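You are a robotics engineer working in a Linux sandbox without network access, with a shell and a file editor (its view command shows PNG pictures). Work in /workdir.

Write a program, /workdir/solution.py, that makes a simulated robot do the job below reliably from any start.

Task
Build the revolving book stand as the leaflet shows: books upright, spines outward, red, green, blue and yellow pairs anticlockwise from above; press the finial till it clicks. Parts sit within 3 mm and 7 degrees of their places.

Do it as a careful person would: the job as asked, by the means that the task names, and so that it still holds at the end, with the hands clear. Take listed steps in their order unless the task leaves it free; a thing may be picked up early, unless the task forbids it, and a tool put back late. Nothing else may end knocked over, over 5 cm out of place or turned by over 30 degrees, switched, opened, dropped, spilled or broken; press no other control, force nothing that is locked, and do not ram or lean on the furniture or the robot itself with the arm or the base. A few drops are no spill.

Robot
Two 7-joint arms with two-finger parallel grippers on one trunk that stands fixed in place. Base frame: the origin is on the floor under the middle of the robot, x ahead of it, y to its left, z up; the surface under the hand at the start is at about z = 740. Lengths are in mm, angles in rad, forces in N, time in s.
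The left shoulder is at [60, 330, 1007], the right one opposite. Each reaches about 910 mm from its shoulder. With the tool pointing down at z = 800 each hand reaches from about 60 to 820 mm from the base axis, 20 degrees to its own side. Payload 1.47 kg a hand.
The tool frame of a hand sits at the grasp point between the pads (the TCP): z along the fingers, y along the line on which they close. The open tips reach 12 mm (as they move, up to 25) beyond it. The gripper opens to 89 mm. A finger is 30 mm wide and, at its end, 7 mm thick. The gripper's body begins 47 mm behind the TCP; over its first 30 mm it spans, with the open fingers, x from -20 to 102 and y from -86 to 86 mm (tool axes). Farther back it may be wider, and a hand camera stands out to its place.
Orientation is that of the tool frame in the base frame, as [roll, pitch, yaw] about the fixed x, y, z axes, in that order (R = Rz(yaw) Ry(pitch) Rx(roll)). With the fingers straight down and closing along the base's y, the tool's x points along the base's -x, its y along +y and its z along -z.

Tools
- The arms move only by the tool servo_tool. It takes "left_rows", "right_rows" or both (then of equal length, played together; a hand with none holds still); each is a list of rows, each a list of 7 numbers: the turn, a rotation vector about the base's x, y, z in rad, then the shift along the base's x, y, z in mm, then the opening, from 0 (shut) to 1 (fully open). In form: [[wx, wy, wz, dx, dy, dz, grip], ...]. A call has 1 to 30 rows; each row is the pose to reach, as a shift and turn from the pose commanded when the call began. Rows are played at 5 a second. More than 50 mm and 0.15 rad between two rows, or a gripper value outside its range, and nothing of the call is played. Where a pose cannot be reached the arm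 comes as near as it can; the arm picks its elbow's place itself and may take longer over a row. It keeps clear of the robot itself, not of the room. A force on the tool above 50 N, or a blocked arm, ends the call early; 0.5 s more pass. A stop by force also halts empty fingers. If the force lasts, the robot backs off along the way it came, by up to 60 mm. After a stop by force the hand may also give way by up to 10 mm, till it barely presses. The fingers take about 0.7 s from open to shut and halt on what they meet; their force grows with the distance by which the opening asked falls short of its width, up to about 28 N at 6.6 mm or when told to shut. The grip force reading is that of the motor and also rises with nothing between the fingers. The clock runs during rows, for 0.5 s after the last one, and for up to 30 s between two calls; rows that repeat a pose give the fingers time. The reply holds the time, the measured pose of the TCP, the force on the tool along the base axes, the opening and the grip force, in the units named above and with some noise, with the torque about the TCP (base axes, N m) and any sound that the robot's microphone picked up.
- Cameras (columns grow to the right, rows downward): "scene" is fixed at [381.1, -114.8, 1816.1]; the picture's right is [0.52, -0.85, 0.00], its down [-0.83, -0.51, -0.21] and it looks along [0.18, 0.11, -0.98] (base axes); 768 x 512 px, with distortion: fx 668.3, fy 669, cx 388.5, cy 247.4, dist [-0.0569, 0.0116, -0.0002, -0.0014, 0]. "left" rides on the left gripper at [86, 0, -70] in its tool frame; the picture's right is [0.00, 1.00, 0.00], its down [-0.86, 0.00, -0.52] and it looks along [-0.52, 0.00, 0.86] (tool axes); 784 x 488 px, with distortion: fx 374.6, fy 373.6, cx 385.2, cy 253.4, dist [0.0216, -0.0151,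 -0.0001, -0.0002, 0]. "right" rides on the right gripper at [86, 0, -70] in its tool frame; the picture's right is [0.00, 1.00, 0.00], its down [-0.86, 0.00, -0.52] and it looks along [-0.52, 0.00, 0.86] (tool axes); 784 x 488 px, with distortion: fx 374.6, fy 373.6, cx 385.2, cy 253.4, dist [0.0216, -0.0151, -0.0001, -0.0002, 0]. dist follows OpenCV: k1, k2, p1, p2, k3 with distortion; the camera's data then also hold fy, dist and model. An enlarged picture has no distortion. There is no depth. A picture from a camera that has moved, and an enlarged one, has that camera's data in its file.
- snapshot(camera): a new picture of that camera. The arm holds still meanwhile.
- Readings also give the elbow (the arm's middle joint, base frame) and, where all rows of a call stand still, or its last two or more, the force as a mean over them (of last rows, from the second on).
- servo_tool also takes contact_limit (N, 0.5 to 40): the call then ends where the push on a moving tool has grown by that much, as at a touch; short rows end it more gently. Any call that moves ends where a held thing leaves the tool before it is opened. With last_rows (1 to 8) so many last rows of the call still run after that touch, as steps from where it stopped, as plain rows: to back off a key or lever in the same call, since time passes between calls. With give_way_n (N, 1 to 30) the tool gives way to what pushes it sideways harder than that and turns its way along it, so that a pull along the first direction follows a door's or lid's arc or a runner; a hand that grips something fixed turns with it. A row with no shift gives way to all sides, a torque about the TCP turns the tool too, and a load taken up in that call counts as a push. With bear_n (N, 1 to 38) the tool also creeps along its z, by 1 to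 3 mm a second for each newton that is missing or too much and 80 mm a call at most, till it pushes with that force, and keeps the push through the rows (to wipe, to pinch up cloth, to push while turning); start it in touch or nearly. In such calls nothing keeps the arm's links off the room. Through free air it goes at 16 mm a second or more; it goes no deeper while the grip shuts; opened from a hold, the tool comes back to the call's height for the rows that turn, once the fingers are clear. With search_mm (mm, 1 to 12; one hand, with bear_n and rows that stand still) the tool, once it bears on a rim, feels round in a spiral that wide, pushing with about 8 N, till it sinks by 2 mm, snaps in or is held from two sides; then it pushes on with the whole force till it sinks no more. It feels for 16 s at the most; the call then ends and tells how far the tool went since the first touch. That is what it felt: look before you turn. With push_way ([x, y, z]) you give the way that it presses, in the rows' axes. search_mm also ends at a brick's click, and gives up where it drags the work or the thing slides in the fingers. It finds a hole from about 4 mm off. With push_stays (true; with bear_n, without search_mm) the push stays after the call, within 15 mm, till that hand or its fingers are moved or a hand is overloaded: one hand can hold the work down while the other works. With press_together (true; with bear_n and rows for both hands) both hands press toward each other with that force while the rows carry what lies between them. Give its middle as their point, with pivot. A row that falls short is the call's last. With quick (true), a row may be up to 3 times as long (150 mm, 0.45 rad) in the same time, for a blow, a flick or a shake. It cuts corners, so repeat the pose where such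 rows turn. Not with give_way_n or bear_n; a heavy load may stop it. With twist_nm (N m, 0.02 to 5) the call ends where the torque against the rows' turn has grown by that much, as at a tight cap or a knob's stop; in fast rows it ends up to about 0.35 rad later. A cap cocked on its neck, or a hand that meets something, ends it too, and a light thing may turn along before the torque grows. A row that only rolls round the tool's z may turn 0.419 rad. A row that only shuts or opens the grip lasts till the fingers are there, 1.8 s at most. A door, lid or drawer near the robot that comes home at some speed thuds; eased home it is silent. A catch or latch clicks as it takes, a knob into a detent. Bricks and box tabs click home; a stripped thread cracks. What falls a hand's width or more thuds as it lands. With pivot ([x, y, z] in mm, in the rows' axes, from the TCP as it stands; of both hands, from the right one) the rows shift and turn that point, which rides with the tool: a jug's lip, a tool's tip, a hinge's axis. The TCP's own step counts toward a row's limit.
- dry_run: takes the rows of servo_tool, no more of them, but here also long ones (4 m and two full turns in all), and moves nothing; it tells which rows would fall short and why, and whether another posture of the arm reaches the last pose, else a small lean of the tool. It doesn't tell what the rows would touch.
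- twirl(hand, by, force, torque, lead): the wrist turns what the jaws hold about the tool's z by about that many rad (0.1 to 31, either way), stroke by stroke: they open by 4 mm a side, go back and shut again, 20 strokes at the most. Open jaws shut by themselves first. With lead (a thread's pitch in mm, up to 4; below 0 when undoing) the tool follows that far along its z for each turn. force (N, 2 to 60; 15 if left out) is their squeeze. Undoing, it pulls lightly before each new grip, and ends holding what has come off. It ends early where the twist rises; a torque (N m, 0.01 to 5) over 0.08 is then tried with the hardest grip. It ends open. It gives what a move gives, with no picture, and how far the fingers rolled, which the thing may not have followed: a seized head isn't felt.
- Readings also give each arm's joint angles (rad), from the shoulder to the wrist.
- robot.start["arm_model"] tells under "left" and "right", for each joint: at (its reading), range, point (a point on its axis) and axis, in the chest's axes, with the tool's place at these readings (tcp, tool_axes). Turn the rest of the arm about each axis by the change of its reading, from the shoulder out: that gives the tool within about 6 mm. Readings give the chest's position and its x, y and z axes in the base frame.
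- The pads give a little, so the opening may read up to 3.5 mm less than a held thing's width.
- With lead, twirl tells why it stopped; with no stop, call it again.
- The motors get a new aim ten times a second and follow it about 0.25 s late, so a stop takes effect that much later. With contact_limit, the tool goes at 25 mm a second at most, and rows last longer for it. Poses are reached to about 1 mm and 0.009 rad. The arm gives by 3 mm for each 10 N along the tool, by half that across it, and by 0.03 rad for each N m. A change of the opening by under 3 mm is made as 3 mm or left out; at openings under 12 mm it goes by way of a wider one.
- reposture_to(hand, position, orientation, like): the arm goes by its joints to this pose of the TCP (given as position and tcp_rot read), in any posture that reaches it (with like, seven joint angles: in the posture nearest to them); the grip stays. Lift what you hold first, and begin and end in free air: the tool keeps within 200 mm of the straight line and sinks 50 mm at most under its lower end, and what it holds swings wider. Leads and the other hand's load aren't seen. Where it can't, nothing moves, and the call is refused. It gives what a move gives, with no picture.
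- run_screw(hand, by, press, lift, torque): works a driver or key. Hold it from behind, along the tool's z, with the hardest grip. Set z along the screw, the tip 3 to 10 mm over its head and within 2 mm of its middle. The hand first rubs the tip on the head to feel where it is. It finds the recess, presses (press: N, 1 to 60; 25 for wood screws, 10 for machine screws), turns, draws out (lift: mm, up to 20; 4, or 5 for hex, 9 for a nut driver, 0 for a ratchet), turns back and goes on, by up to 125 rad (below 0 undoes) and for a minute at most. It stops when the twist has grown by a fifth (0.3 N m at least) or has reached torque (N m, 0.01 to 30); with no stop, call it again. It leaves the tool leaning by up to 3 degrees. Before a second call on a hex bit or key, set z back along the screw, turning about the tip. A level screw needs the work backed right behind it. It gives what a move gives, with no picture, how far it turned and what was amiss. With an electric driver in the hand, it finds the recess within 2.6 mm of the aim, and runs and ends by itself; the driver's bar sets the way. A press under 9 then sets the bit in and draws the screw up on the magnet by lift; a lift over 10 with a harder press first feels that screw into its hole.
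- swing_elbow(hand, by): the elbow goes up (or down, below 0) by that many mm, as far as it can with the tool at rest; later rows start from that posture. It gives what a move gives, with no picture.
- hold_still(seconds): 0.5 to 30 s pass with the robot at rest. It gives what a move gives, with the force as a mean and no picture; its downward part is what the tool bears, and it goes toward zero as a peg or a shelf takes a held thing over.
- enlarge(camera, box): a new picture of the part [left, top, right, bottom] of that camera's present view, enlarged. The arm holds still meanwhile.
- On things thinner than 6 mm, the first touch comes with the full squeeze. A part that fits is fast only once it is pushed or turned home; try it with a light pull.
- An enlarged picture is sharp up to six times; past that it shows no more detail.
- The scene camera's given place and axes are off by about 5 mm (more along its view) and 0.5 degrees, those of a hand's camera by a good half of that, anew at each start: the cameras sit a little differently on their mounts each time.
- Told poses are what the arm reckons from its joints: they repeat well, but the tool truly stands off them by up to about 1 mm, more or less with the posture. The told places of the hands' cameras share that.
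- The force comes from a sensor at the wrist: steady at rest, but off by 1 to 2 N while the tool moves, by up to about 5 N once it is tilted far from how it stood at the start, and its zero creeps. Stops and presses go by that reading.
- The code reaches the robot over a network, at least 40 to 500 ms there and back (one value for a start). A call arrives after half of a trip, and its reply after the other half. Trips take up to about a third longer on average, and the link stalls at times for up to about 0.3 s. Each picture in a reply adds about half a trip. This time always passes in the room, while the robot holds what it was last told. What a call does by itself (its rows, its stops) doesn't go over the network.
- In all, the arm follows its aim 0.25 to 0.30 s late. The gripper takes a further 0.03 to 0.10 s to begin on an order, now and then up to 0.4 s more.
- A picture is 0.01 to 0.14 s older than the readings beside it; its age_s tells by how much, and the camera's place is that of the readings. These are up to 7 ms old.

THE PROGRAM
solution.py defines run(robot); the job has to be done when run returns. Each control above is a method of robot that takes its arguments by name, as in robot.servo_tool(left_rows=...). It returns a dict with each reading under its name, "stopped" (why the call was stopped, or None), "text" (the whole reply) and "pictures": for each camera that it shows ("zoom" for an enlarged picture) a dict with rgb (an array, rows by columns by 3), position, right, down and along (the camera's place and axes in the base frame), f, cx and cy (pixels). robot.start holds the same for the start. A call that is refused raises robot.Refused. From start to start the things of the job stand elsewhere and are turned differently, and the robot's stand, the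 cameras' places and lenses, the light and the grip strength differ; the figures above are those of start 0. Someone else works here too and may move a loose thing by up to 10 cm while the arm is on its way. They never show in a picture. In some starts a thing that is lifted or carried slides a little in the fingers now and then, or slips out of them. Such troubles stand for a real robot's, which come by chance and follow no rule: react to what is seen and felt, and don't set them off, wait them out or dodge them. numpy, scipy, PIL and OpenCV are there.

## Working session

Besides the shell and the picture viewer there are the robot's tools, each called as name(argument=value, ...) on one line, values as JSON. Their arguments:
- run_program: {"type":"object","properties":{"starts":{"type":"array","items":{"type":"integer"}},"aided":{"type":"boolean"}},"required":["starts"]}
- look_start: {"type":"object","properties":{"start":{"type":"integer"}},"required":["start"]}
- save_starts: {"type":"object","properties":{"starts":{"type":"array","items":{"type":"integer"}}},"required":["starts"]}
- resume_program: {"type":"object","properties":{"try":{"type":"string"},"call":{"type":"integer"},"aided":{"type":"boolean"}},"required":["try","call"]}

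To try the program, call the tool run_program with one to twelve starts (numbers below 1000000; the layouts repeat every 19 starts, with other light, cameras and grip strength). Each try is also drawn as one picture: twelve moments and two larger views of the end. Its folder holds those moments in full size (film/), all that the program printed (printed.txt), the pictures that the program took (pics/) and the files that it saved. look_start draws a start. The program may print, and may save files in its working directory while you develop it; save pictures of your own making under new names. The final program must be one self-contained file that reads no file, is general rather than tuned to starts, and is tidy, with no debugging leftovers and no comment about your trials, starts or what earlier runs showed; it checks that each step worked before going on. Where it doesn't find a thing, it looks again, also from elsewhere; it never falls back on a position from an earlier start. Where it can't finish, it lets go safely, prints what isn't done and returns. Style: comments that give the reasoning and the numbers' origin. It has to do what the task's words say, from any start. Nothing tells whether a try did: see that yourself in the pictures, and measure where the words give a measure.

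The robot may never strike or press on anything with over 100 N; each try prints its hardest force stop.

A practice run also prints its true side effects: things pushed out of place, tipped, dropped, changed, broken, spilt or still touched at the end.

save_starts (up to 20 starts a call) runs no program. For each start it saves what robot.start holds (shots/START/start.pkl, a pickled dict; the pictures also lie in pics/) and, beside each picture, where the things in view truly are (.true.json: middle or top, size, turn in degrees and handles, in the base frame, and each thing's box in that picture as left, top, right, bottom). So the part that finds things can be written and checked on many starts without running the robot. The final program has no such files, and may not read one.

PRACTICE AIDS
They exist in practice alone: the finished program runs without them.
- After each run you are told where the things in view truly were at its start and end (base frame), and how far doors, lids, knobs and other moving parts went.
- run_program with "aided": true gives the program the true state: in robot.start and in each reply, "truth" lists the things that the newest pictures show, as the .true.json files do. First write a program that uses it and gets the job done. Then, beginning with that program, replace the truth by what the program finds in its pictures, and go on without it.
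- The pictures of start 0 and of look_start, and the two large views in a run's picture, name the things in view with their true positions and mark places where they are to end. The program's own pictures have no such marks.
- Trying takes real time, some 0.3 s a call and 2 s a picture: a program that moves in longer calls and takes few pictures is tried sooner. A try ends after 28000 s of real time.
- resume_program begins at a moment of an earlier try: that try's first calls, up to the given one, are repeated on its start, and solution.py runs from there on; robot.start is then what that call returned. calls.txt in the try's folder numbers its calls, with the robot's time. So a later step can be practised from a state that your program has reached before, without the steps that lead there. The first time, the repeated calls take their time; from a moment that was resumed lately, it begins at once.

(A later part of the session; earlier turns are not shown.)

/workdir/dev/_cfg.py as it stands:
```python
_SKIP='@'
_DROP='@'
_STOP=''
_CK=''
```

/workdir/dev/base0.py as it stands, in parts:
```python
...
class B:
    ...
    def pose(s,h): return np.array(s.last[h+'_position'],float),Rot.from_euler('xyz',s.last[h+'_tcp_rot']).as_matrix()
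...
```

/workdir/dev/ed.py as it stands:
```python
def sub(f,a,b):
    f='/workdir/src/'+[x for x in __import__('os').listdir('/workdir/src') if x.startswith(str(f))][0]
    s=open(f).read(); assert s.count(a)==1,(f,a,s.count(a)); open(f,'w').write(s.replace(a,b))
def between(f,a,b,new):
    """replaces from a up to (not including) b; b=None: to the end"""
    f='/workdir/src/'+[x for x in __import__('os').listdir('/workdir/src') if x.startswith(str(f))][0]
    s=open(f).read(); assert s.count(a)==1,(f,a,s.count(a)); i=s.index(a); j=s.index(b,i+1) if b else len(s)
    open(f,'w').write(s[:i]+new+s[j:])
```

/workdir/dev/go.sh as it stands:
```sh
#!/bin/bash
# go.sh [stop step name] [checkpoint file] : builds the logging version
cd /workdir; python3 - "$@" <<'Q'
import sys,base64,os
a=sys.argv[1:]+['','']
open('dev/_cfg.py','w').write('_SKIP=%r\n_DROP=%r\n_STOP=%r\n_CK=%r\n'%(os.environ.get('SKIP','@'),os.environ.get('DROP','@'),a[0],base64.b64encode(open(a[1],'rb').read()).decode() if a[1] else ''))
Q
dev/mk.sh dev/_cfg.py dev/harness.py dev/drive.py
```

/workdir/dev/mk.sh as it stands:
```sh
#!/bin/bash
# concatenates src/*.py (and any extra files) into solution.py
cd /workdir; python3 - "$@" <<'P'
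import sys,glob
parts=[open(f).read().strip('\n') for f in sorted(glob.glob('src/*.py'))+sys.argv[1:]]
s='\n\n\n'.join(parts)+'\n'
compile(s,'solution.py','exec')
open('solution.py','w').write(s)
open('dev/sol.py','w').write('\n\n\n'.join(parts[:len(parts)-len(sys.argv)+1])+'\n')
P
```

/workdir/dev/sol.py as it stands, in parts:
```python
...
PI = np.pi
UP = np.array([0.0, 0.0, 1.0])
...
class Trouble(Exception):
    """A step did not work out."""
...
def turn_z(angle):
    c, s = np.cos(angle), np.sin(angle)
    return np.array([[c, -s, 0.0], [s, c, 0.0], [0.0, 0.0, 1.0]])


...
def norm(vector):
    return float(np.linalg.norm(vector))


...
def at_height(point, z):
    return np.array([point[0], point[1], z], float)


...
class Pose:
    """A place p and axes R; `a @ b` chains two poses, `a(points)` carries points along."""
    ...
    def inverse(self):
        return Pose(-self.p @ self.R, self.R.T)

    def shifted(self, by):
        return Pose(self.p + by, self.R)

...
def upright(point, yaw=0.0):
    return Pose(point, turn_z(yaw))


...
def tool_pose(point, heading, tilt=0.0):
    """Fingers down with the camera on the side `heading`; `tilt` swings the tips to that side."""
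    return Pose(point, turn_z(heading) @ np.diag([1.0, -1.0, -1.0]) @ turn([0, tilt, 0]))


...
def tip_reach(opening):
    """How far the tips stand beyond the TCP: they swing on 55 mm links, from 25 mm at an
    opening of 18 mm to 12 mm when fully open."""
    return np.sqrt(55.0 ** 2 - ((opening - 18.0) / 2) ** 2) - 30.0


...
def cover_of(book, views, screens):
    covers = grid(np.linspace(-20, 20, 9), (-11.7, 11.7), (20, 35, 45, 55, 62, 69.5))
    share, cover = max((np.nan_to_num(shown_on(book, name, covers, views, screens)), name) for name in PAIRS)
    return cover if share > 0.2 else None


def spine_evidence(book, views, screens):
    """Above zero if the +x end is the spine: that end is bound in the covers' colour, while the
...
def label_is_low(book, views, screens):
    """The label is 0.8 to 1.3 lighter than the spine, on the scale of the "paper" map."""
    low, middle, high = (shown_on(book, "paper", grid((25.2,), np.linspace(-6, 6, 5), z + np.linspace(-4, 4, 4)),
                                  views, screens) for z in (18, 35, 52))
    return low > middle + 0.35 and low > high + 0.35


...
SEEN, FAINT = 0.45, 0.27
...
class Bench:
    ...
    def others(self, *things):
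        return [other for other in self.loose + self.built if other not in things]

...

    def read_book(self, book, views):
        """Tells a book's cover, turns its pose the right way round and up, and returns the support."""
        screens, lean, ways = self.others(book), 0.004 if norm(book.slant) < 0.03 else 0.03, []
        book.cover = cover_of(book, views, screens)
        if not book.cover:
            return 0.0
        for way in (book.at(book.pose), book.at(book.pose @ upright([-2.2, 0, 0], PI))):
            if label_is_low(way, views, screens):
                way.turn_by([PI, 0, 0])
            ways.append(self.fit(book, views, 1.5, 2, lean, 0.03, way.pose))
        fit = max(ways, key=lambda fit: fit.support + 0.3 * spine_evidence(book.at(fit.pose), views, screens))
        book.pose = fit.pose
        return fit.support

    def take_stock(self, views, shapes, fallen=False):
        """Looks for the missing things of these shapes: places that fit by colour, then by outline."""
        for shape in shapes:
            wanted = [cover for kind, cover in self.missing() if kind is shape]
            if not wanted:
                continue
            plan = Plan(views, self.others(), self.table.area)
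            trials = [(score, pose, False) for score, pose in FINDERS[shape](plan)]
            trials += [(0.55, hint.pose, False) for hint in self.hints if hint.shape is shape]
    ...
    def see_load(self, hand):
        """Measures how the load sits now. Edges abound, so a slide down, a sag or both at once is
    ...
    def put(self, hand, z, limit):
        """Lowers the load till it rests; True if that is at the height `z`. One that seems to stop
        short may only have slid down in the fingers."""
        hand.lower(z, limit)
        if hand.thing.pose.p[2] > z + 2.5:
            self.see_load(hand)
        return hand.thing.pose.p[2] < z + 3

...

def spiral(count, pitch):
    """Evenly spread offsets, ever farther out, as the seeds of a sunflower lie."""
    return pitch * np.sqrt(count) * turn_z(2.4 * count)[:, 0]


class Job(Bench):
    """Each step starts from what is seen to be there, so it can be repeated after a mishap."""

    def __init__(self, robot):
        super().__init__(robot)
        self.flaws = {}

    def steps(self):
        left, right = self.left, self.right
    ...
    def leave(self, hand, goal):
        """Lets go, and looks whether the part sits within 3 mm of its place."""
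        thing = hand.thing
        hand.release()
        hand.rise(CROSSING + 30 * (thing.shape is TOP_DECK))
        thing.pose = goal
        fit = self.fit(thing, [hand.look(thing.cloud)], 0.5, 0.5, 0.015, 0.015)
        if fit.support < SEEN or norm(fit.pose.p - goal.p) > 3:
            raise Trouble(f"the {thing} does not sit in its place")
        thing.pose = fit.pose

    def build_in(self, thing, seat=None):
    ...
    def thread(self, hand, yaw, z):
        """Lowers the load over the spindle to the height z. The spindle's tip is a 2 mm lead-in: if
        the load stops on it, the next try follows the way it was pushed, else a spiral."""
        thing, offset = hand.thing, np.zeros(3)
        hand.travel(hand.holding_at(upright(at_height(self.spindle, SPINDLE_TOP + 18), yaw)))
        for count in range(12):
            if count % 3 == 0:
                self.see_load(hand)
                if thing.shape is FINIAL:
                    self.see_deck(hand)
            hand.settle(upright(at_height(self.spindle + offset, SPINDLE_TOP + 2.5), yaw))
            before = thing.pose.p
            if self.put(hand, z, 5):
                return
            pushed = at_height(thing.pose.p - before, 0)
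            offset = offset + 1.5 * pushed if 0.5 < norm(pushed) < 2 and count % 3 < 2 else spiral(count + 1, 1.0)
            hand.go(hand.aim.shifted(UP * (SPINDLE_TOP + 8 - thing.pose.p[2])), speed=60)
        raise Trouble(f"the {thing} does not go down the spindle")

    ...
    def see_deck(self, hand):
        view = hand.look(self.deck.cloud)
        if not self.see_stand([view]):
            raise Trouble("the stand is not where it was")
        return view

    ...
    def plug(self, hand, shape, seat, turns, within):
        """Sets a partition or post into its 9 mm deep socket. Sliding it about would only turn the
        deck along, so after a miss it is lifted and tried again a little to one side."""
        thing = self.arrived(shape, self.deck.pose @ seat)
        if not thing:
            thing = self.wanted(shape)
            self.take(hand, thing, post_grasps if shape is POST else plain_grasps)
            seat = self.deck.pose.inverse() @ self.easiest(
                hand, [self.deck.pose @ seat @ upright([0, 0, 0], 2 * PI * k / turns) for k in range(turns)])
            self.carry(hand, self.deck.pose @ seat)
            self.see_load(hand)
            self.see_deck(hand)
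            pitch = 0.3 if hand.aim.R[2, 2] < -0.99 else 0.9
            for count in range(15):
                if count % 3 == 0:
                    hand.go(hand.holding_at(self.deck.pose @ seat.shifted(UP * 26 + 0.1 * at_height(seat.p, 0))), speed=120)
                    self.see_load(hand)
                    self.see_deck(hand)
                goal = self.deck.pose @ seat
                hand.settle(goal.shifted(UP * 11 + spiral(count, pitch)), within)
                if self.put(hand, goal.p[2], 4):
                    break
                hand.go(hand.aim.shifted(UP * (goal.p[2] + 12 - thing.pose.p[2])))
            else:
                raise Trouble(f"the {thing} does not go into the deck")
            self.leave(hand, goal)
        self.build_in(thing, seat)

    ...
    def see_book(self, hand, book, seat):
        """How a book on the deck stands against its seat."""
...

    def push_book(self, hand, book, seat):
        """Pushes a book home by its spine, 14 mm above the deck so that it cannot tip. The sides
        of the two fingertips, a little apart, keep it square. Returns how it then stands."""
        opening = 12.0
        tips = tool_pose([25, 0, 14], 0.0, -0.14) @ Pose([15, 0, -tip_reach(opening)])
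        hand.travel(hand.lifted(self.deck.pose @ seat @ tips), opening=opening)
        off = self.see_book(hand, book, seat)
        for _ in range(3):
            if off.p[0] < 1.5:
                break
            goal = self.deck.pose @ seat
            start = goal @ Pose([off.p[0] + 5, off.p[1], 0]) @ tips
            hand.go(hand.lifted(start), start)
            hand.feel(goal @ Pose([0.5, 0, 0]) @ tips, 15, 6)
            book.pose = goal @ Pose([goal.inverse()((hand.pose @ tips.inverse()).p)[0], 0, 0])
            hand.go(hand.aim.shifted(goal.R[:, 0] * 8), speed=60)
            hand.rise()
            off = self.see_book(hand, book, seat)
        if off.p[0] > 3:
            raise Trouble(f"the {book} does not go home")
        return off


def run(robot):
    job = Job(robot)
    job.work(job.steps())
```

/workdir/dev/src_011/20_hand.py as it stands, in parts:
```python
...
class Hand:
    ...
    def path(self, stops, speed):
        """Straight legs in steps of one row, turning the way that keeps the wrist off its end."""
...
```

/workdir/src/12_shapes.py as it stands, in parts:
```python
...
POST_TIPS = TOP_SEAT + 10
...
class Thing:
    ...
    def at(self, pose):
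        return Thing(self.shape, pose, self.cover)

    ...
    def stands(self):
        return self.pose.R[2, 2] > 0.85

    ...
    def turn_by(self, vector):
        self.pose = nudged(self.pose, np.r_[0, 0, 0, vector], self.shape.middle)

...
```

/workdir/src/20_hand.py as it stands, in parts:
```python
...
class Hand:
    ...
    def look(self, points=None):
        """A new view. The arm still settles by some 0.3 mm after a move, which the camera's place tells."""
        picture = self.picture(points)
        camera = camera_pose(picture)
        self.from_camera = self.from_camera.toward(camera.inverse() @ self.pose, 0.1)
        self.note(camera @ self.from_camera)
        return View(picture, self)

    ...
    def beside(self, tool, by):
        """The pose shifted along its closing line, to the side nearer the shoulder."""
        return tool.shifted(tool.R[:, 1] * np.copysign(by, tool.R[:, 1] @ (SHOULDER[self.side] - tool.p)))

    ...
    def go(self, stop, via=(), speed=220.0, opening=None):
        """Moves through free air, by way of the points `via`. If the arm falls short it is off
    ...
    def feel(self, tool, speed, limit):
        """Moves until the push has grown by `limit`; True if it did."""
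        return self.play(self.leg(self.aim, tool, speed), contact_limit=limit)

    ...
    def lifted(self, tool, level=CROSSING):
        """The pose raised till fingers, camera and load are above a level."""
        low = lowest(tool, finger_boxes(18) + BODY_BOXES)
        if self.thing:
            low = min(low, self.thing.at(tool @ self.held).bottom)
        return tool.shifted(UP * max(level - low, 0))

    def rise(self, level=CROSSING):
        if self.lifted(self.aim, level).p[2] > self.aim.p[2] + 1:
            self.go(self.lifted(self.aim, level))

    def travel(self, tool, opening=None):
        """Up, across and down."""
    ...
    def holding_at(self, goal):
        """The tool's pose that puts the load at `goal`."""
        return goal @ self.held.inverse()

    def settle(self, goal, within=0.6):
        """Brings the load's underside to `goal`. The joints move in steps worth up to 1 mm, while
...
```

```bash
cd /workdir && python3 - <<'E'
import sys; sys.path.insert(0,'dev')
from ed import *
between(40,'def spiral(count, pitch):','class Job(','''def next_offset(misses, offset, pushed, pitch):
    """Where to aim after a miss. A tapered lead-in pushes the load toward its hole, so such a push
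    is followed, twice at most. Else the aims spread outward evenly, as a sunflower's seeds lie."""
    if 0.5 < norm(pushed[:2]) < 2 and misses % 3:
        return offset + 1.5 * at_height(pushed, 0)
    return pitch * np.sqrt(misses) * turn_z(2.4 * misses)[:, 0]


''')
sub(40,'''        """Lowers the load over the spindle to the height z. The spindle's tip is a 2 mm lead-in: if
        the load stops on it, the next try follows the way it was pushed, else a spiral."""
''','''        """Lowers the load over the spindle, whose tip is a lead-in of 2 mm, to the height z."""
''')
sub(40,'''            pushed = at_height(thing.pose.p - before, 0)
            offset = offset + 1.5 * pushed if 0.5 < norm(pushed) < 2 and count % 3 < 2 else spiral(count + 1, 1.0)
''','''            offset = next_offset(count + 1, offset, thing.pose.p - before, 1.0)
''')
between(40,'            pitch = 0.3 if hand.aim','            else:\n                raise Trouble(f"the {thing} does not go into','''            offset, pitch = np.zeros(3), 0.33 if hand.aim.R[2, 2] < -0.99 else 0.8
            for count in range(24):
                if count % 3 == 0:
                    hand.go(hand.holding_at(self.deck.pose @ seat.shifted(at_height(0.1 * seat.p, 26))), speed=120)
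                    self.see_load(hand)
                    self.see_deck(hand)
                goal = self.deck.pose @ seat
                hand.settle(goal.shifted(UP * 11 + offset), within)
                before = thing.pose.p
                if self.put(hand, goal.p[2], 7 if count else 4):
                    break
                offset = next_offset(count + 1, offset, thing.pose.p - before, pitch)
                hand.go(hand.aim.shifted(UP * (goal.p[2] + 12 - thing.pose.p[2])))
''')
sub(40,'''        fit = self.fit(thing, [hand.look(thing.cloud)], 0.5, 0.5, 0.015, 0.015)
        if fit.support < SEEN or norm(fit.pose.p - goal.p) > 3:
            raise Trouble(f"the {thing} does not sit in its place")
        thing.pose = fit.pose
''','''        for aside in (0, 45):
            if aside:
                hand.go(hand.beside(hand.aim, aside))
            fit = self.fit(thing, [hand.look(thing.cloud)], 0.5, 0.5, 0.015, 0.015)
            if fit.support > SEEN and norm(fit.pose.p - goal.p) < 3:
                thing.pose = fit.pose
                return
        raise Trouble(f"the {thing} does not sit in its place")
''')
sub(40,'''        book.pose = fit.pose
        return (self.deck.pose @ seat).inverse() @ book.pose
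''','''        book.pose = fit.pose
        if spine_evidence(book, [view], self.others(book)) < -0.4:
            book.pose = book.pose @ BOOK_REVERSED
            raise Trouble(f"the {book} stands with its spine inward")
        return (self.deck.pose @ seat).inverse() @ book.pose
''')
between(40,'    def push_book(self','def run(robot)','''    def push_book(self, hand, book, seat):
        """Pushes a book home by its spine, 14 mm above the deck so that it cannot tip. The sides
        of the two fingertips, a little apart, keep it square. Returns how it then stands."""
        opening = 12.0
        tips = tool_pose([25, 0, 14], 0.0, -0.14) @ Pose([15, 0, -tip_reach(opening)])
        hand.travel(hand.lifted(self.deck.pose @ seat @ tips), opening=opening)
        off = self.see_book(hand, book, seat)
        for _ in range(4):
            if off.p[0] < 1.5:
                break
            # The spine follows about half of the tips' sideways travel. A book that needs much
            # steering is pushed halfway, and looked at again.
            goal, aside = self.deck.pose @ seat, off([25, 0, 0])[1]
            out = 12 if off.p[0] > 17 and (abs(aside) > 0.9 or abs(off.yaw) > 0.017) else 0.5
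            start = goal @ Pose([off.p[0] + 4, aside, 0]) @ tips
            hand.go(hand.lifted(start, POST_TIPS))
            if hand.feel(start, 25, 5):
                raise Trouble(f"the fingers met something on their way to the {book}")
            hand.feel(goal @ Pose([out, aside - np.clip(1.8 * aside, -4, 4), 0]) @ tips, 15, 6)
            book.pose = goal @ Pose([goal.inverse()((hand.pose @ tips.inverse()).p)[0], 0, 0])
            hand.go(hand.aim.shifted(goal.R[:, 0] * 8), speed=60)
            hand.rise()
            off = self.see_book(hand, book, seat)
        if off.p[0] > 3:
            raise Trouble(f"the {book} does not go home")
        return off


''')
between(30,'    def read_book(self','    def take_stock(','''    def read_book(self, book, views):
        """Tells a book's cover, turns its pose the right way round and up, and returns the support.
        Glare can wash a cover out, so what is known of the book holds unless the views gainsay it."""
        screens, lean, ways = self.others(book), 0.004 if norm(book.slant) < 0.03 else 0.03, []
        trust = 0.08 if book.cover else 0
        book.cover = cover_of(book, views, screens) or book.cover
        if not book.cover:
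            return 0.0
        for way, bonus in ((book.at(book.pose), trust), (book.at(book.pose @ BOOK_REVERSED), 0)):
            if label_is_low(way, views, screens):
                way.turn_by([PI, 0, 0])
            fit = self.fit(book, views, 1.5, 2, lean, 0.03, way.pose)
            ways.append((fit.support + 0.3 * spine_evidence(book.at(fit.pose), views, screens) + bonus, fit))
        fit = max(ways, key=lambda pair: pair[0])[1]
        book.pose = fit.pose
        return fit.support

''')
E
sed -n 145,161p src/12_shapes.py; sed -n 180,240p src/12_shapes.py
```

```text
    *[line((25, y, 44.3), (25, y, 60.3), 5) for y in (-8.6, 8.6)]],
    [((-23.2, -11.6, 1.4), (24.4, 11.6, 68.3))], bulk=[((-25, -12, 0), (25, 12, 70))])
SAME_UPSIDE_DOWN = (RING, PARTITION, POST)
WEIGHTS = {FOOT: 11.5, LOWER_DECK: 3.0, TOP_DECK: 1.7}    # N, by the wrist's sensor; the rest weigh under 1


def tray(name, x, y, racks):
    """The rim stands only 3 mm above the tray's floor, so it counts as barring fingers from outside only."""
    rim = [((-x, a, 0), (x, a + 5, 7)) for a in (-y, y - 5)] + [((a, -y, 0), (a + 5, y, 7)) for a in (-x, x - 5)]
    return Shape(name, "pale", [], rim + racks)


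TRAYS = [tray("left tray", 170, 145, [((x - 8, -110, 8), (x + 8, -70, 23)) for x in (-130, -88, -46, -4)]),
         tray("right tray", 135, 125, [((-110, -105, 8), (-80, 105, 18))])]
LEAFLET = Shape("leaflet", "any", [], [((0, -210, 0), (2, 210, 330))])
LEAFLET_LEAN = 0.555

def lowest(pose, boxes):
    return pose(np.vstack([box_corners(box) for box in boxes]))[:, 2].min()


class Thing:
    """A part and where it was last seen or put."""

    def __init__(self, shape, pose, cover=None):
        self.shape, self.pose, self.cover = shape, pose, cover
        self.home = None    # where it was last taken from
        self.seat = None    # its pose on the lower deck, once it is there

    def at(self, pose):
        return Thing(self.shape, pose, self.cover)

    @property
    def colours(self):
        return [self.shape.colour, self.cover] if self.cover else [self.shape.colour]

    @property
    def cloud(self):
        return self.pose(self.shape.cloud)

    @property
    def middle(self):
        return self.pose(self.shape.middle)

    @property
    def bottom(self):
        return self.cloud[:, 2].min()

    @property
    def top(self):
        return self.cloud[:, 2].max()

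    @property
    def stands(self):
        return self.pose.R[2, 2] > 0.85

    @property
    def slant(self):
        """The turn, in its own axes, that would lay it flat on its lowest face."""
        up = self.pose.R[2]
        return np.cross(np.sign(up) * (abs(up) == abs(up).max()), up)

    def turn_by(self, vector):
        self.pose = nudged(self.pose, np.r_[0, 0, 0, vector], self.shape.middle)

    def simplify(self):
        """Of poses that look alike, takes the one with z upward and, for a turned part, y level."""
        if self.shape in SAME_UPSIDE_DOWN and self.pose.R[2, 2] < -0.1:
            self.turn_by([0, PI, 0])
        if isinstance(self.shape, Turned) and not self.stands:
            self.turn_by([0, 0, np.arctan2(-self.pose.R[2, 1], -self.pose.R[2, 0])])

    def __str__(self):
        return f"{self.cover} {self.shape.name}" if self.cover else self.shape.name
```

```bash
cd /workdir && python3 - <<'E'
import sys; sys.path.insert(0,'dev')
from ed import *
sub(12,'SAME_UPSIDE_DOWN = (','BOOK_REVERSED = upright([-2.2, 0, 0], PI)    # turned end for end about the middle of its pages\nSAME_UPSIDE_DOWN = (')
E
dev/go.sh; python3 -m pyflakes dev/sol.py 2>&1 | head
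```

```text
python3.13: No module named pyflakes
```

run_program(starts=[46,47,48,49,50,51,52,53,57,59,61,62], aided=true)

```text
start 46: the program ran to its end; ended at 1245 s after 847 calls; force stops 0; side effects: none; picture: runs/020_start46/film.png
truly, at the start (base frame, mm): weighted foot middle [612.0, -104.0, 818.0], turned 174.0 degrees; bearing ring middle [602.0, 68.0, 752.0], turned 19.0 degrees; lower deck middle [618.0, 243.0, 795.0], turned -90.0 degrees; top deck middle [452.0, 243.0, 759.0], turned -90.0 degrees; partition middle [405.0, 95.0, 792.0], turned -90.0 degrees; turned post middle [430.0, -241.0, 799.0], turned -90.0 degrees; miniature book middle [573.0, -315.0, 783.0], turned 23.0 degrees; miniature book middle [521.0, -394.0, 783.0], turned -57.0 degrees; partition middle [447.0, 95.0, 792.0], turned -90.0 degrees; turned post middle [430.0, -297.0, 799.0], turned -90.0 degrees; miniature book middle [513.0, -238.0, 783.0], turned -94.0 degrees; miniature book middle [698.0, -340.0, 775.0], turned 159.0 degrees; partition middle [489.0, 95.0, 792.0], turned -90.0 degrees; turned post middle [430.0, -353.0, 799.0], turned -90.0 degrees; miniature book middle [365.0, -484.0, 775.0], turned -98.0 degrees; miniature book middle [605.0, -238.0, 783.0], turned -92.0 degrees
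truly, at the end (base frame, mm): weighted foot middle [521.0, -72.0, 818.0], turned 172.0 degrees; lower deck middle [521.0, -72.0, 813.0], turned -89.0 degrees; top deck middle [521.0, -72.0, 873.0], turned -89.0 degrees; partition middle [533.0, -27.0, 815.0], turned 91.0 degrees; turned post middle [587.0, -135.0, 821.0], turned 1.0 degrees; miniature book middle [476.0, -80.0, 816.0], turned -89.0 degrees; miniature book middle [476.0, -113.0, 816.0], turned -89.0 degrees; turned post middle [584.0, -5.0, 821.0], turned -156.0 degrees; partition middle [477.0, -59.0, 815.0], turned 1.0 degrees; turned post middle [455.0, -8.0, 821.0], turned 24.0 degrees; miniature book middle [564.0, -31.0, 816.0], turned 91.0 degrees; turned post middle [458.0, -138.0, 821.0], turned 114.0 degrees; miniature book middle [512.0, -27.0, 816.0], turned -179.0 degrees; miniature book middle [480.0, -28.0, 816.0], turned -179.0 degrees; finial middle [521.0, -72.0, 900.0], turned -148.0 degrees
yellow book 2, attempt 1: the yellow book slipped out of the fingers
the finial, attempt 1: the finial slipped out of the fingers

start 47: the program ran to its end; ended at 1805 s after 1052 calls; force stops 0; side effects: none; picture: runs/020_start47/film.png
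truly, at the start (base frame, mm): weighted foot middle [383.0, -83.0, 818.0], turned -71.0 degrees; bearing ring middle [490.0, 105.0, 752.0], turned -156.0 degrees; lower deck middle [518.0, 243.0, 795.0], turned -90.0 degrees; top deck middle [352.0, 243.0, 759.0], turned -90.0 degrees; partition middle [305.0, 95.0, 792.0], turned -90.0 degrees; turned post middle [330.0, -241.0, 799.0], turned -90.0 degrees; miniature book middle [505.0, -296.0, 783.0], turned -87.0 degrees; miniature book middle [425.0, -413.0, 783.0], turned -72.0 degrees; partition middle [347.0, 95.0, 792.0], turned -90.0 degrees; turned post middle [330.0, -297.0, 799.0], turned -90.0 degrees; miniature book middle [430.0, -236.0, 783.0], turned 131.0 degrees; miniature book middle [505.0, -412.0, 783.0], turned -86.0 degrees; partition middle [389.0, 95.0, 792.0], turned -90.0 degrees; turned post middle [330.0, -353.0, 799.0], turned -90.0 degrees; miniature book middle [593.0, -366.0, 775.0], turned -157.0 degrees; miniature book middle [505.0, -238.0, 783.0], turned -92.0 degrees
truly, at the end (base frame, mm): weighted foot middle [383.0, -83.0, 818.0], turned -71.0 degrees; lower deck middle [383.0, -83.0, 814.0], turned -92.0 degrees; top deck middle [352.0, 243.0, 759.0], turned -90.0 degrees; partition middle [340.0, -68.0, 816.0], turned -2.0 degrees; turned post middle [450.0, -20.0, 822.0], turned 178.0 degrees; miniature book middle [338.0, -89.0, 816.0], turned -92.0 degrees; miniature book middle [336.0, -121.0, 816.0], turned -92.0 degrees; partition middle [368.0, -126.0, 815.0], turned 88.0 degrees; turned post middle [316.0, -146.0, 821.0], turned 110.0 degrees; miniature book middle [389.0, -128.0, 816.0], turned -2.0 degrees; miniature book middle [421.0, -129.0, 816.0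], turned -2.0 degrees; partition middle [426.0, -98.0, 816.0], turned -2.0 degrees; turned post middle [320.0, -16.0, 822.0], turned 20.0 degrees; miniature book middle [505.0, -78.0, 765.0], turned 89.0 degrees; miniature book middle [444.0, -236.0, 773.0], turned -89.0 degrees; partition middle [398.0, -41.0, 816.0], turned 89.0 degrees
partition 2, attempt 1: the partition slipped out of the fingers
partition 4, attempt 1: the fingers missed the partition
partition 4, attempt 2: the fingers missed the partition
partition 4, attempt 3: the partition slipped out of the fingers
partition 4, attempt 4: the partition is not where it was seen
post 4, attempt 1: no post is in sight
green book 1, attempt 1: the book is not where it was seen
green book 1, attempt 2: the book is not where it was seen
green book 2, attempt 1: the book is not where it was seen
green book 2, attempt 2: the book is not where it was seen
green book 2, attempt 3: the book is not where it was seen
green book 2, attempt 4: the green book slipped out of the fingers
green book 2, attempt 5: the green book slipped out of the fingers
blue book 1, attempt 1: the blue book slipped out of the fingers
blue book 1, attempt 2: the blue book does not stand on the deck
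blue book 1, attempt 3: the blue book does not go down onto the deck
blue book 1, attempt 4: the right arm met something
blue book 1, attempt 5: the right arm met something
blue book 1, attempt 6: the blue book does not go down onto the deck
blue book 1, attempt 7: the blue book slipped out of the fingers
blue book 1, attempt 8: the book is not where it was seen
Not done: blue book 1, blue book 2, yellow book 1, yellow book 2, chec

start 48: the program ran to its end; ended at 1749 s after 1107 calls; force stops 0; side effects: none; picture: runs/020_start48/film.png
truly, at the start (base frame, mm): weighted foot middle [447.0, -92.0, 818.0], turned -87.0 degrees; bearing ring middle [297.0, 4.0, 744.0], turned 33.0 degrees; lower deck middle [518.0, 243.0, 795.0], turned -90.0 degrees; top deck middle [352.0, 243.0, 759.0], turned -90.0 degrees; partition middle [305.0, 95.0, 792.0], turned -90.0 degrees; turned post middle [330.0, -241.0, 799.0], turned -90.0 degrees; miniature book middle [505.0, -296.0, 783.0], turned -87.0 degrees; partition middle [347.0, 95.0, 792.0], turned -90.0 degrees; turned post middle [330.0, -297.0, 799.0], turned -90.0 degrees; miniature book middle [413.0, -238.0, 783.0], turned -94.0 degrees; miniature book middle [592.0, -353.0, 775.0], turned 6.0 degrees; partition middle [389.0, 95.0, 792.0], turned -90.0 degrees; turned post middle [330.0, -353.0, 799.0], turned -90.0 degrees; miniature book middle [445.0, -351.0, 783.0], turned -24.0 degrees; miniature book middle [505.0, -238.0, 783.0], turned -92.0 degrees; partition middle [431.0, 95.0, 792.0], turned -90.0 degrees
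truly, at the end (base frame, mm): weighted foot middle [447.0, -92.0, 818.0], turned -87.0 degrees; lower deck middle [447.0, -92.0, 813.0], turned -178.0 degrees; top deck middle [405.0, 204.0, 759.0], turned -89.0 degrees; partition middle [435.0, -136.0, 815.0], turned -88.0 degrees; turned post middle [380.0, -28.0, 821.0], turned 24.0 degrees; miniature book middle [403.0, -132.0, 816.0], turned -89.0 degrees; miniature book middle [402.0, -100.0, 816.0], turned -89.0 degrees; partition middle [403.0, -82.0, 816.0], turned 2.0 degrees; turned post middle [514.0, -155.0, 821.0], turned 24.0 degrees; miniature book middle [488.0, -136.0, 816.0], turned 1.0 degrees; miniature book middle [456.0, -136.0, 816.0], turned 2.0 degrees; partition middle [457.0, -48.0, 816.0], turned 92.0 degrees; turned post middle [384.0, -158.0, 821.0], turned 91.0 degrees; miniature book middle [491.0, -82.0, 816.0], turned 91.0 degrees; miniature book middle [491.0, -50.0, 816.0], turned 91.0 degrees; partition middle [491.0, -104.0, 815.0], turned 2.0 degrees
looking the kit over, attempt 1: no lower deck is in sight
green book 2, attempt 1: the green book slipped out of the fingers
blue book 2, attempt 1: the blue book slipped out of the fingers
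blue book 2, attempt 2: the blue book cannot be got ready
the top deck, attempt 1: the top deck is not where it was seen
the top deck, attempt 2: there is no room for the fingers round the top deck
the top deck, attempt 3: there is no room for the fingers round the top deck
the top deck, attempt 4: there is no room for the fingers round the top deck
the top deck, attempt 5: there is no room for the fingers round the top deck
the top deck, attempt 6: there is no room for the fingers round the top deck
the top deck, attempt 7: there is no room for the fingers round the top deck
the top deck, attempt 8: there is no room for the fingers round the top deck
Not done: the top deck, the finial

start 49: the program ran to its end; ended at 1105 s after 759 calls; force stops 0; side effects: none; picture: runs/020_start49/film.png
truly, at the start (base frame, mm): weighted foot middle [459.0, -75.0, 818.0], turned -171.0 degrees; bearing ring middle [595.0, 2.0, 744.0], turned 5.0 degrees; lower deck middle [565.0, 263.0, 795.0], turned -88.0 degrees; top deck middle [399.0, 257.0, 759.0], turned -88.0 degrees; partition middle [357.0, 107.0, 792.0], turned -88.0 degrees; turned post middle [380.0, -241.0, 799.0], turned -90.0 degrees; miniature book middle [555.0, -296.0, 783.0], turned -87.0 degrees; miniature book middle [463.0, -354.0, 783.0], turned -93.0 degrees; partition middle [399.0, 109.0, 792.0], turned -88.0 degrees; turned post middle [380.0, -297.0, 799.0], turned -90.0 degrees; miniature book middle [463.0, -238.0, 783.0], turned -94.0 degrees; miniature book middle [349.0, -480.0, 775.0], turned 75.0 degrees; partition middle [441.0, 111.0, 792.0], turned -88.0 degrees; turned post middle [380.0, -353.0, 799.0], turned -90.0 degrees; miniature book middle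 [463.0, -412.0, 783.0], turned -88.0 degrees; miniature book middle [555.0, -238.0, 783.0], turned -92.0 degrees
truly, at the end (base frame, mm): weighted foot middle [459.0, -75.0, 818.0], turned -171.0 degrees; lower deck middle [459.0, -75.0, 813.0], turned -89.0 degrees; top deck middle [459.0, -75.0, 873.0], turned -89.0 degrees; partition middle [446.0, -119.0, 815.0], turned -89.0 degrees; turned post middle [394.0, -11.0, 821.0], turned 24.0 degrees; miniature book middle [415.0, -83.0, 816.0], turned -90.0 degrees; miniature book middle [414.0, -115.0, 816.0], turned -90.0 degrees; partition middle [415.0, -62.0, 815.0], turned 1.0 degrees; turned post middle [394.0, -141.0, 821.0], turned 68.0 degrees; miniature book middle [499.0, -120.0, 816.0], turned 1.0 degrees; miniature book middle [467.0, -119.0, 816.0], turned 0.0 degrees; partition middle [503.0, -88.0, 815.0], turned -179.0 degrees; turned post middle [523.0, -9.0, 821.0], turned -157.0 degrees; miniature book middle [504.0, -66.0, 816.0], turned 90.0 degrees; partition middle [469.0, -32.0, 816.0], turned 91.0 degrees; turned post middle [525.0, -139.0, 821.0], turned 23.0 degrees
yellow book 2, attempt 1: no yellow book is in sight

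start 50: the program ran to its end; ended at 1477 s after 881 calls; force stops 0; side effects: none; picture: runs/020_start50/film.png
truly, at the start (base frame, mm): weighted foot middle [602.0, -36.0, 818.0], turned 57.0 degrees; bearing ring middle [576.0, 130.0, 752.0], turned -56.0 degrees; lower deck middle [624.0, 293.0, 795.0], turned -92.0 degrees; top deck middle [458.0, 298.0, 759.0], turned -92.0 degrees; partition middle [406.0, 152.0, 792.0], turned -92.0 degrees; turned post middle [430.0, -191.0, 799.0], turned -90.0 degrees; miniature book middle [591.0, -260.0, 783.0], turned -75.0 degrees; miniature book middle [471.0, -303.0, 783.0], turned -168.0 degrees; partition middle [448.0, 150.0, 792.0], turned -92.0 degrees; turned post middle [430.0, -247.0, 799.0], turned -90.0 degrees; miniature book middle [478.0, -198.0, 783.0], turned 89.0 degrees; miniature book middle [369.0, -328.0, 775.0], turned 174.0 degrees; partition middle [490.0, 149.0, 792.0], turned -92.0 degrees; turned post middle [430.0, -303.0, 799.0], turned -90.0 degrees; miniature book middle [591.0, -314.0, 783.0], turned 101.0 degrees; miniature book middle [605.0, -188.0, 783.0], turned -92.0 degrees
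truly, at the end (base frame, mm): weighted foot middle [538.0, -41.0, 818.0], turned 60.0 degrees; bearing ring middle [539.0, -41.0, 762.0], turned -56.0 degrees; lower deck middle [538.0, -42.0, 813.0], turned -86.0 degrees; top deck middle [538.0, -42.0, 873.0], turned -86.0 degrees; miniature book middle [494.0, -52.0, 816.0], turned -87.0 degrees; miniature book middle [496.0, -84.0, 816.0], turned -87.0 degrees; turned post middle [469.0, 19.0, 821.0], turned 26.0 degrees; partition middle [530.0, -86.0, 816.0], turned -86.0 degrees; turned post middle [477.0, -111.0, 821.0], turned 93.0 degrees; finial middle [538.0, -41.0, 900.0], turned -161.0 degrees
blue book 2, attempt 1: the fingers met something on their way to the blue book
blue book 2, attempt 2: the fingers met something on their way to the blue book
blue book 2, attempt 3: the fingers met something on their way to the blue book

start 51: the program ran to its end; ended at 1565 s after 1068 calls; force stops 0; side effects: none; picture: runs/020_start51/film.png
truly, at the start (base frame, mm): weighted foot middle [550.0, -133.0, 818.0], turned 36.0 degrees; bearing ring middle [652.0, 14.0, 752.0], turned 97.0 degrees; lower deck middle [668.0, 193.0, 795.0], turned -90.0 degrees; top deck middle [502.0, 193.0, 759.0], turned -90.0 degrees; partition middle [455.0, 45.0, 792.0], turned -90.0 degrees; turned post middle [477.0, -291.0, 799.0], turned -90.0 degrees; miniature book middle [652.0, -347.0, 783.0], turned -87.0 degrees; miniature book middle [745.0, -426.0, 775.0], turned -161.0 degrees; partition middle [497.0, 45.0, 792.0], turned -90.0 degrees; turned post middle [477.0, -347.0, 799.0], turned -90.0 degrees; miniature book middle [525.0, -291.0, 783.0], turned -42.0 degrees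; miniature book middle [610.0, -431.0, 783.0], turned -67.0 degrees; partition middle [539.0, 45.0, 792.0], turned -90.0 degrees; turned post middle [476.0, -403.0, 799.0], turned -90.0 degrees; miniature book middle [522.0, -458.0, 783.0], turned 77.0 degrees; miniature book middle [652.0, -289.0, 783.0], turned -92.0 degrees
truly, at the end (base frame, mm): weighted foot middle [479.0, -119.0, 818.0], turned 32.0 degrees; lower deck middle [479.0, -118.0, 813.0], turned -90.0 degrees; top deck middle [480.0, -119.0, 873.0], turned -90.0 degrees; partition middle [522.0, -132.0, 815.0], turned 0.0 degrees; turned post middle [544.0, -54.0, 821.0], turned 157.0 degrees; miniature book middle [435.0, -127.0, 816.0], turned -90.0 degrees; miniature book middle [434.0, -158.0, 816.0], turned -90.0 degrees; partition middle [466.0, -163.0, 815.0], turned -90.0 degrees; turned post middle [414.0, -54.0, 821.0], turned 22.0 degrees; miniature book middle [519.0, -164.0, 816.0], turned 0.0 degrees; miniature book middle [487.0, -163.0, 816.0], turned 0.0 degrees; partition middle [436.0, -105.0, 815.0], turned 0.0 degrees; turned post middle [415.0, -183.0, 821.0], turned 112.0 degrees; miniature book middle [524.0, -79.0, 816.0], turned 90.0 degrees; miniature book middle [524.0, -109.0, 816.0], turned 90.0 degrees; partition middle [492.0, -76.0, 815.0], turned 90.0 degrees
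partition 3, attempt 1: the partition does not go into the deck
partition 3, attempt 2: the partition is not where it was seen
the top deck, attempt 1: the top deck does not sit in the fingers as it should

start 52: the program ran to its end; ended at 1090 s after 704 calls; force stops 0; side effects: none; picture: runs/020_start52/film.png
truly, at the start (base frame, mm): weighted foot middle [475.0, -157.0, 818.0], turned 88.0 degrees; bearing ring middle [568.0, 13.0, 752.0], turned 88.0 degrees; lower deck middle [568.0, 193.0, 795.0], turned -90.0 degrees; top deck middle [402.0, 193.0, 759.0], turned -90.0 degrees; partition middle [355.0, 45.0, 792.0], turned -90.0 degrees; turned post middle [380.0, -291.0, 799.0], turned -90.0 degrees; miniature book middle [553.0, -330.0, 783.0], turned 101.0 degrees; miniature book middle [354.0, -539.0, 775.0], turned -159.0 degrees; partition middle [397.0, 45.0, 792.0], turned -90.0 degrees; turned post middle [380.0, -347.0, 799.0], turned -90.0 degrees; miniature book middle [463.0, -288.0, 783.0], turned -94.0 degrees; miniature book middle [645.0, -452.0, 775.0], turned 7.0 degrees; partition middle [439.0, 45.0, 792.0], turned -90.0 degrees; turned post middle [380.0, -403.0, 799.0], turned -90.0 degrees; miniature book middle [502.0, -467.0, 783.0], turned -90.0 degrees; miniature book middle [555.0, -288.0, 783.0], turned -92.0 degrees
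truly, at the end (base frame, mm): weighted foot middle [460.0, -131.0, 818.0], turned 86.0 degrees; lower deck middle [461.0, -130.0, 813.0], turned -94.0 degrees; top deck middle [401.0, 194.0, 759.0], turned -90.0 degrees; partition middle [474.0, -87.0, 816.0], turned 86.0 degrees; turned post middle [380.0, -291.0, 799.0], turned -90.0 degrees; miniature book middle [553.0, -330.0, 783.0], turned 101.0 degrees; miniature book middle [354.0, -539.0, 775.0], turned -159.0 degrees; partition middle [502.0, 94.0, 755.0], turned 89.0 degrees; turned post middle [380.0, -347.0, 799.0], turned -90.0 degrees; miniature book middle [463.0, -288.0, 783.0], turned -94.0 degrees; miniature book middle [645.0, -452.0, 775.0], turned 7.0 degrees; partition middle [503.0, -146.0, 816.0], turned -3.0 degrees; turned post middle [380.0, -403.0, 799.0], turned -90.0 degrees; miniature book middle [502.0, -467.0, 783.0], turned -90.0 degrees; miniature book middle [555.0, -288.0, 783.0], turned -92.0 degrees; partition middle [418.0, -116.0, 816.0], turned 177.0 degrees
the lower deck, attempt 1: no finial is in sight
partition 3, attempt 1: the left arm met something
partition 3, attempt 2: the left arm met something
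partition 3, attempt 3: the partition does not go into the deck
partition 3, attempt 4: the partition is not where it was seen
partition 4, attempt 1: the partition slipped out of the fingers
partition 4, attempt 2: the left arm fell short of its aim
partition 4, attempt 3: the left arm fell short of its aim
partition 4, attempt 4: the left arm fell short of its aim
partition 4, attempt 5: the left arm fell short of its aim
partition 4, attempt 6: the left arm fell short of its aim
partition 4, attempt 7: the left arm fell short of its aim
partition 4, attempt 8: the left arm fell short of its aim
Not done: partition 4, setting up the right camera, post 1, post 2, po
clearing the left hand: the left arm fell short of its aim

start 53: the program ran to its end; ended at 1367 s after 759 calls; force stops 0; side effects: none; picture: runs/020_start53/film.png
truly, at the start (base frame, mm): weighted foot middle [532.0, -87.0, 818.0], turned -48.0 degrees; bearing ring middle [540.0, 116.0, 752.0], turned -92.0 degrees; lower deck middle [568.0, 263.0, 795.0], turned -92.0 degrees; top deck middle [402.0, 268.0, 759.0], turned -92.0 degrees; partition middle [350.0, 122.0, 792.0], turned -92.0 degrees; turned post middle [380.0, -241.0, 799.0], turned -90.0 degrees; miniature book middle [555.0, -296.0, 783.0], turned -87.0 degrees; miniature book middle [318.0, -340.0, 775.0], turned 165.0 degrees; partition middle [392.0, 120.0, 792.0], turned -92.0 degrees; turned post middle [380.0, -297.0, 799.0], turned -90.0 degrees; miniature book middle [463.0, -238.0, 783.0], turned -94.0 degrees; miniature book middle [652.0, -341.0, 775.0], turned -119.0 degrees; partition middle [434.0, 119.0, 792.0], turned -92.0 degrees; turned post middle [380.0, -353.0, 799.0],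 turned -90.0 degrees; miniature book middle [463.0, -412.0, 783.0], turned -88.0 degrees; miniature book middle [555.0, -238.0, 783.0], turned -92.0 degrees
truly, at the end (base frame, mm): weighted foot middle [515.0, -75.0, 818.0], turned -46.0 degrees; bearing ring middle [515.0, -75.0, 762.0], turned -82.0 degrees; lower deck middle [515.0, -75.0, 813.0], turned -87.0 degrees; top deck middle [515.0, -75.0, 873.0], turned -87.0 degrees; partition middle [504.0, -119.0, 815.0], turned -88.0 degrees; turned post middle [453.0, -143.0, 821.0], turned 69.0 degrees; miniature book middle [471.0, -83.0, 816.0], turned -88.0 degrees; miniature book middle [472.0, -116.0, 816.0], turned -88.0 degrees; partition middle [471.0, -66.0, 816.0], turned 3.0 degrees; turned post middle [584.0, -136.0, 821.0], turned 24.0 degrees; miniature book middle [558.0, -117.0, 816.0], turned 2.0 degrees; partition middle [527.0, -31.0, 815.0], turned 93.0 degrees; turned post middle [448.0, -13.0, 821.0], turned 25.0 degrees; miniature book middle [560.0, -65.0, 816.0], turned 92.0 degrees; partition middle [560.0, -86.0, 815.0], turned 3.0 degrees; turned post middle [578.0, -7.0, 821.0], turned -132.0 degrees

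start 57: the program ran to its end; ended at 1377 s after 903 calls; force stops 0; side effects: none; picture: runs/020_start57/film.png
truly, at the start (base frame, mm): weighted foot middle [565.0, -20.0, 818.0], turned 164.0 degrees; bearing ring middle [703.0, 57.0, 744.0], turned -129.0 degrees; lower deck middle [668.0, 306.0, 795.0], turned -93.0 degrees; top deck middle [502.0, 313.0, 759.0], turned -93.0 degrees; partition middle [448.0, 168.0, 792.0], turned -93.0 degrees; turned post middle [480.0, -191.0, 799.0], turned -90.0 degrees; miniature book middle [655.0, -246.0, 783.0], turned -87.0 degrees; miniature book middle [753.0, -347.0, 775.0], turned -32.0 degrees; partition middle [490.0, 166.0, 792.0], turned -93.0 degrees; turned post middle [480.0, -247.0, 799.0], turned -90.0 degrees; miniature book middle [537.0, -184.0, 783.0], turned 145.0 degrees; miniature book middle [574.0, -415.0, 775.0], turned 85.0 degrees; partition middle [532.0, 164.0, 792.0], turned -93.0 degrees; turned post middle [480.0, -303.0, 799.0], turned -90.0 degrees; miniature book middle [537.0, -303.0, 783.0], turned 77.0 degrees; miniature book middle [655.0, -188.0, 783.0], turned -92.0 degrees
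truly, at the end (base frame, mm): weighted foot middle [528.0, -21.0, 818.0], turned 166.0 degrees; bearing ring middle [528.0, -21.0, 762.0], turned -132.0 degrees; lower deck middle [527.0, -22.0, 813.0], turned 5.0 degrees; top deck middle [528.0, -22.0, 873.0], turned -85.0 degrees; turned post middle [457.0, 36.0, 821.0], turned 28.0 degrees; miniature book middle [486.0, -66.0, 816.0], turned -85.0 degrees; miniature book middle [483.0, -34.0, 816.0], turned -85.0 degrees; miniature book middle [570.0, -63.0, 816.0], turned 5.0 degrees; turned post middle [468.0, -93.0, 821.0], turned 140.0 degrees; miniature book middle [568.0, 21.0, 816.0], turned 95.0 degrees; miniature book middle [571.0, -10.0, 816.0], turned 95.0 degrees; turned post middle [597.0, -80.0, 821.0], turned 27.0 degrees; miniature book middle [515.0, 21.0, 816.0], turned -175.0 degrees; finial middle [528.0, -21.0, 900.0], turned 179.0 degrees
looking the kit over, attempt 1: no lower deck is in sight
looking the kit over, attempt 2: the lower deck is not where it was seen
blue book 2, attempt 1: the fingers met something on their way to the blue book
blue book 2, attempt 2: the fingers met something on their way to the blue book
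blue book 2, attempt 3: the fingers met something on their way to the blue book
blue book 2, attempt 4: the fingers met something on their way to the blue book
blue book 2, attempt 5: the fingers met something on their way to the blue book
blue book 2, attempt 6: the fingers met something on their way to the blue book
blue book 2, attempt 7: the fingers met something on their way to the blue book

start 59: the program ran to its end; ended at 1476 s after 892 calls; force stops 0; side effects: none; picture: runs/020_start59/film.png
truly, at the start (base frame, mm): weighted foot middle [488.0, -44.0, 818.0], turned 7.0 degrees; bearing ring middle [524.0, 178.0, 752.0], turned 60.0 degrees; lower deck middle [518.0, 293.0, 795.0], turned -90.0 degrees; top deck middle [352.0, 293.0, 759.0], turned -90.0 degrees; partition middle [305.0, 145.0, 792.0], turned -90.0 degrees; turned post middle [349.0, -175.0, 799.0], turned -102.0 degrees; miniature book middle [509.0, -265.0, 783.0], turned -99.0 degrees; miniature book middle [377.0, -434.0, 775.0], turned 89.0 degrees; partition middle [347.0, 145.0, 792.0], turned -90.0 degrees; turned post middle [338.0, -230.0, 799.0], turned -102.0 degrees; miniature book middle [431.0, -189.0, 783.0], turned -106.0 degrees; miniature book middle [485.0, -379.0, 783.0], turned -98.0 degrees; partition middle [389.0, 145.0, 792.0], turned -90.0 degrees; turned post middle [326.0, -285.0, 799.0], turned -102.0 degrees; miniature book middle [377.0, -311.0, 783.0], turned -44.0 degrees; miniature book middle [521.0, -209.0, 783.0], turned -104.0 degrees
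truly, at the end (base frame, mm): weighted foot middle [488.0, -44.0, 818.0], turned 7.0 degrees; bearing ring middle [489.0, -44.0, 762.0], turned 55.0 degrees; lower deck middle [489.0, -44.0, 813.0], turned -88.0 degrees; top deck middle [489.0, -44.0, 873.0], turned -88.0 degrees; partition middle [477.0, -89.0, 815.0], turned -88.0 degrees; turned post middle [551.0, 23.0, 821.0], turned 170.0 degrees; miniature book middle [445.0, -85.0, 816.0], turned -88.0 degrees; miniature book middle [445.0, -53.0, 816.0], turned -88.0 degrees; partition middle [445.0, -35.0, 816.0], turned 2.0 degrees; turned post middle [426.0, -111.0, 821.0], turned 145.0 degrees; miniature book middle [530.0, -87.0, 816.0], turned 2.0 degrees; miniature book middle [498.0, -88.0, 816.0], turned 2.0 degrees; partition middle [500.0, -1.0, 815.0], turned 92.0 degrees; turned post middle [422.0, 18.0, 821.0], turned 12.0 degrees; miniature book middle [532.0, -3.0, 816.0], turned 92.0 degrees; partition middle [532.0, -56.0, 815.0], turned -178.0 degrees
red book 1, attempt 1: the red book does not go down onto the deck
red book 2, attempt 1: the right arm met something
red book 2, attempt 2: the right arm met something
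yellow book 2, attempt 1: the yellow book slipped out of the fingers

start 61: the program ran to its end; ended at 1572 s after 816 calls; force stops 0; side effects: none; picture: runs/020_start61/film.png
truly, at the start (base frame, mm): weighted foot middle [490.0, -143.0, 818.0], turned -19.0 degrees; bearing ring middle [468.0, 72.0, 752.0], turned -146.0 degrees; lower deck middle [515.0, 195.0, 795.0], turned -92.0 degrees; top deck middle [349.0, 200.0, 759.0], turned -92.0 degrees; partition middle [298.0, 54.0, 792.0], turned -92.0 degrees; turned post middle [330.0, -291.0, 799.0], turned -90.0 degrees; miniature book middle [505.0, -346.0, 783.0], turned -87.0 degrees; miniature book middle [584.0, -463.0, 775.0], turned 162.0 degrees; partition middle [340.0, 53.0, 792.0], turned -92.0 degrees; turned post middle [330.0, -347.0, 799.0], turned -90.0 degrees; miniature book middle [413.0, -288.0, 783.0], turned -94.0 degrees; partition middle [382.0, 51.0, 792.0], turned -92.0 degrees; turned post middle [330.0, -403.0, 799.0], turned -90.0 degrees; miniature book middle [413.0, -462.0, 783.0], turned -88.0 degrees; miniature book middle [505.0, -288.0, 783.0], turned -92.0 degrees; partition middle [424.0, 50.0, 792.0], turned -92.0 degrees
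truly, at the end (base frame, mm): weighted foot middle [466.0, -124.0, 818.0], turned -21.0 degrees; lower deck middle [466.0, -124.0, 813.0], turned -89.0 degrees; top deck middle [467.0, -124.0, 873.0], turned -89.0 degrees; turned post middle [403.0, -190.0, 821.0], turned 91.0 degrees; miniature book middle [421.0, -132.0, 816.0], turned -89.0 degrees; miniature book middle [423.0, -165.0, 816.0], turned -89.0 degrees; turned post middle [400.0, -60.0, 821.0], turned 24.0 degrees; miniature book middle [475.0, -167.0, 816.0], turned 1.0 degrees; partition middle [423.0, -114.0, 816.0], turned 1.0 degrees; miniature book middle [510.0, -84.0, 816.0], turned 91.0 degrees; miniature book middle [511.0, -115.0, 816.0], turned 91.0 degrees; finial middle [466.0, -124.0, 900.0], turned 144.0 degrees; book board middle [425.0, -375.0, 749.0], turned -90.0 degrees; polishing cloth middle [554.0, -684.0, 767.0], its own corners [[539.0, -669.0, 741.0], [576.0, -777.0, 748.0], [578.0, -625.0, 792.0], [576.0, -566.0, 741.0]], 19% lying open

start 62: the program ran to its end; ended at 1547 s after 857 calls; force stops 0; side effects: none; picture: runs/020_start62/film.png
truly, at the start (base frame, mm): weighted foot middle [555.0, -121.0, 818.0], turned -94.0 degrees; bearing ring middle [578.0, 79.0, 752.0], turned -179.0 degrees; lower deck middle [568.0, 193.0, 795.0], turned -90.0 degrees; top deck middle [402.0, 193.0, 759.0], turned -90.0 degrees; partition middle [355.0, 45.0, 792.0], turned -90.0 degrees; turned post middle [380.0, -291.0, 799.0], turned -90.0 degrees; miniature book middle [555.0, -346.0, 783.0], turned -87.0 degrees; miniature book middle [437.0, -528.0, 775.0], turned -6.0 degrees; partition middle [397.0, 45.0, 792.0], turned -90.0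 degrees; turned post middle [380.0, -347.0, 799.0], turned -90.0 degrees; miniature book middle [438.0, -284.0, 783.0], turned 106.0 degrees; miniature book middle [510.0, -531.0, 775.0], turned -97.0 degrees; partition middle [439.0, 45.0, 792.0], turned -90.0 degrees; turned post middle [380.0, -403.0, 799.0], turned -90.0 degrees; miniature book middle [418.0, -401.0, 783.0], turned 171.0 degrees; miniature book middle [555.0, -288.0, 783.0], turned -92.0 degrees
truly, at the end (base frame, mm): weighted foot middle [382.0, -138.0, 818.0], turned -98.0 degrees; lower deck middle [382.0, -138.0, 813.0], turned -88.0 degrees; top deck middle [381.0, -138.0, 873.0], turned -88.0 degrees; turned post middle [315.0, -75.0, 821.0], turned 24.0 degrees; miniature book middle [337.0, -147.0, 816.0], turned -88.0 degrees; miniature book middle [339.0, -179.0, 816.0], turned -88.0 degrees; turned post middle [444.0, -70.0, 821.0], turned -156.0 degrees; miniature book middle [425.0, -181.0, 816.0], turned 1.0 degrees; miniature book middle [392.0, -181.0, 816.0], turned 2.0 degrees; partition middle [338.0, -129.0, 816.0], turned 2.0 degrees; turned post middle [319.0, -205.0, 821.0], turned 159.0 degrees; miniature book middle [425.0, -96.0, 816.0], turned 92.0 degrees; miniature book middle [426.0, -128.0, 816.0], turned 92.0 degrees; partition middle [370.0, -182.0, 815.0], turned -88.0 degrees; turned post middle [449.0, -200.0, 821.0], turned 47.0 degrees; miniature book middle [340.0, -95.0, 816.0], turned -178.0 degrees
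the bearing ring, attempt 1: the foot is not where it was
```

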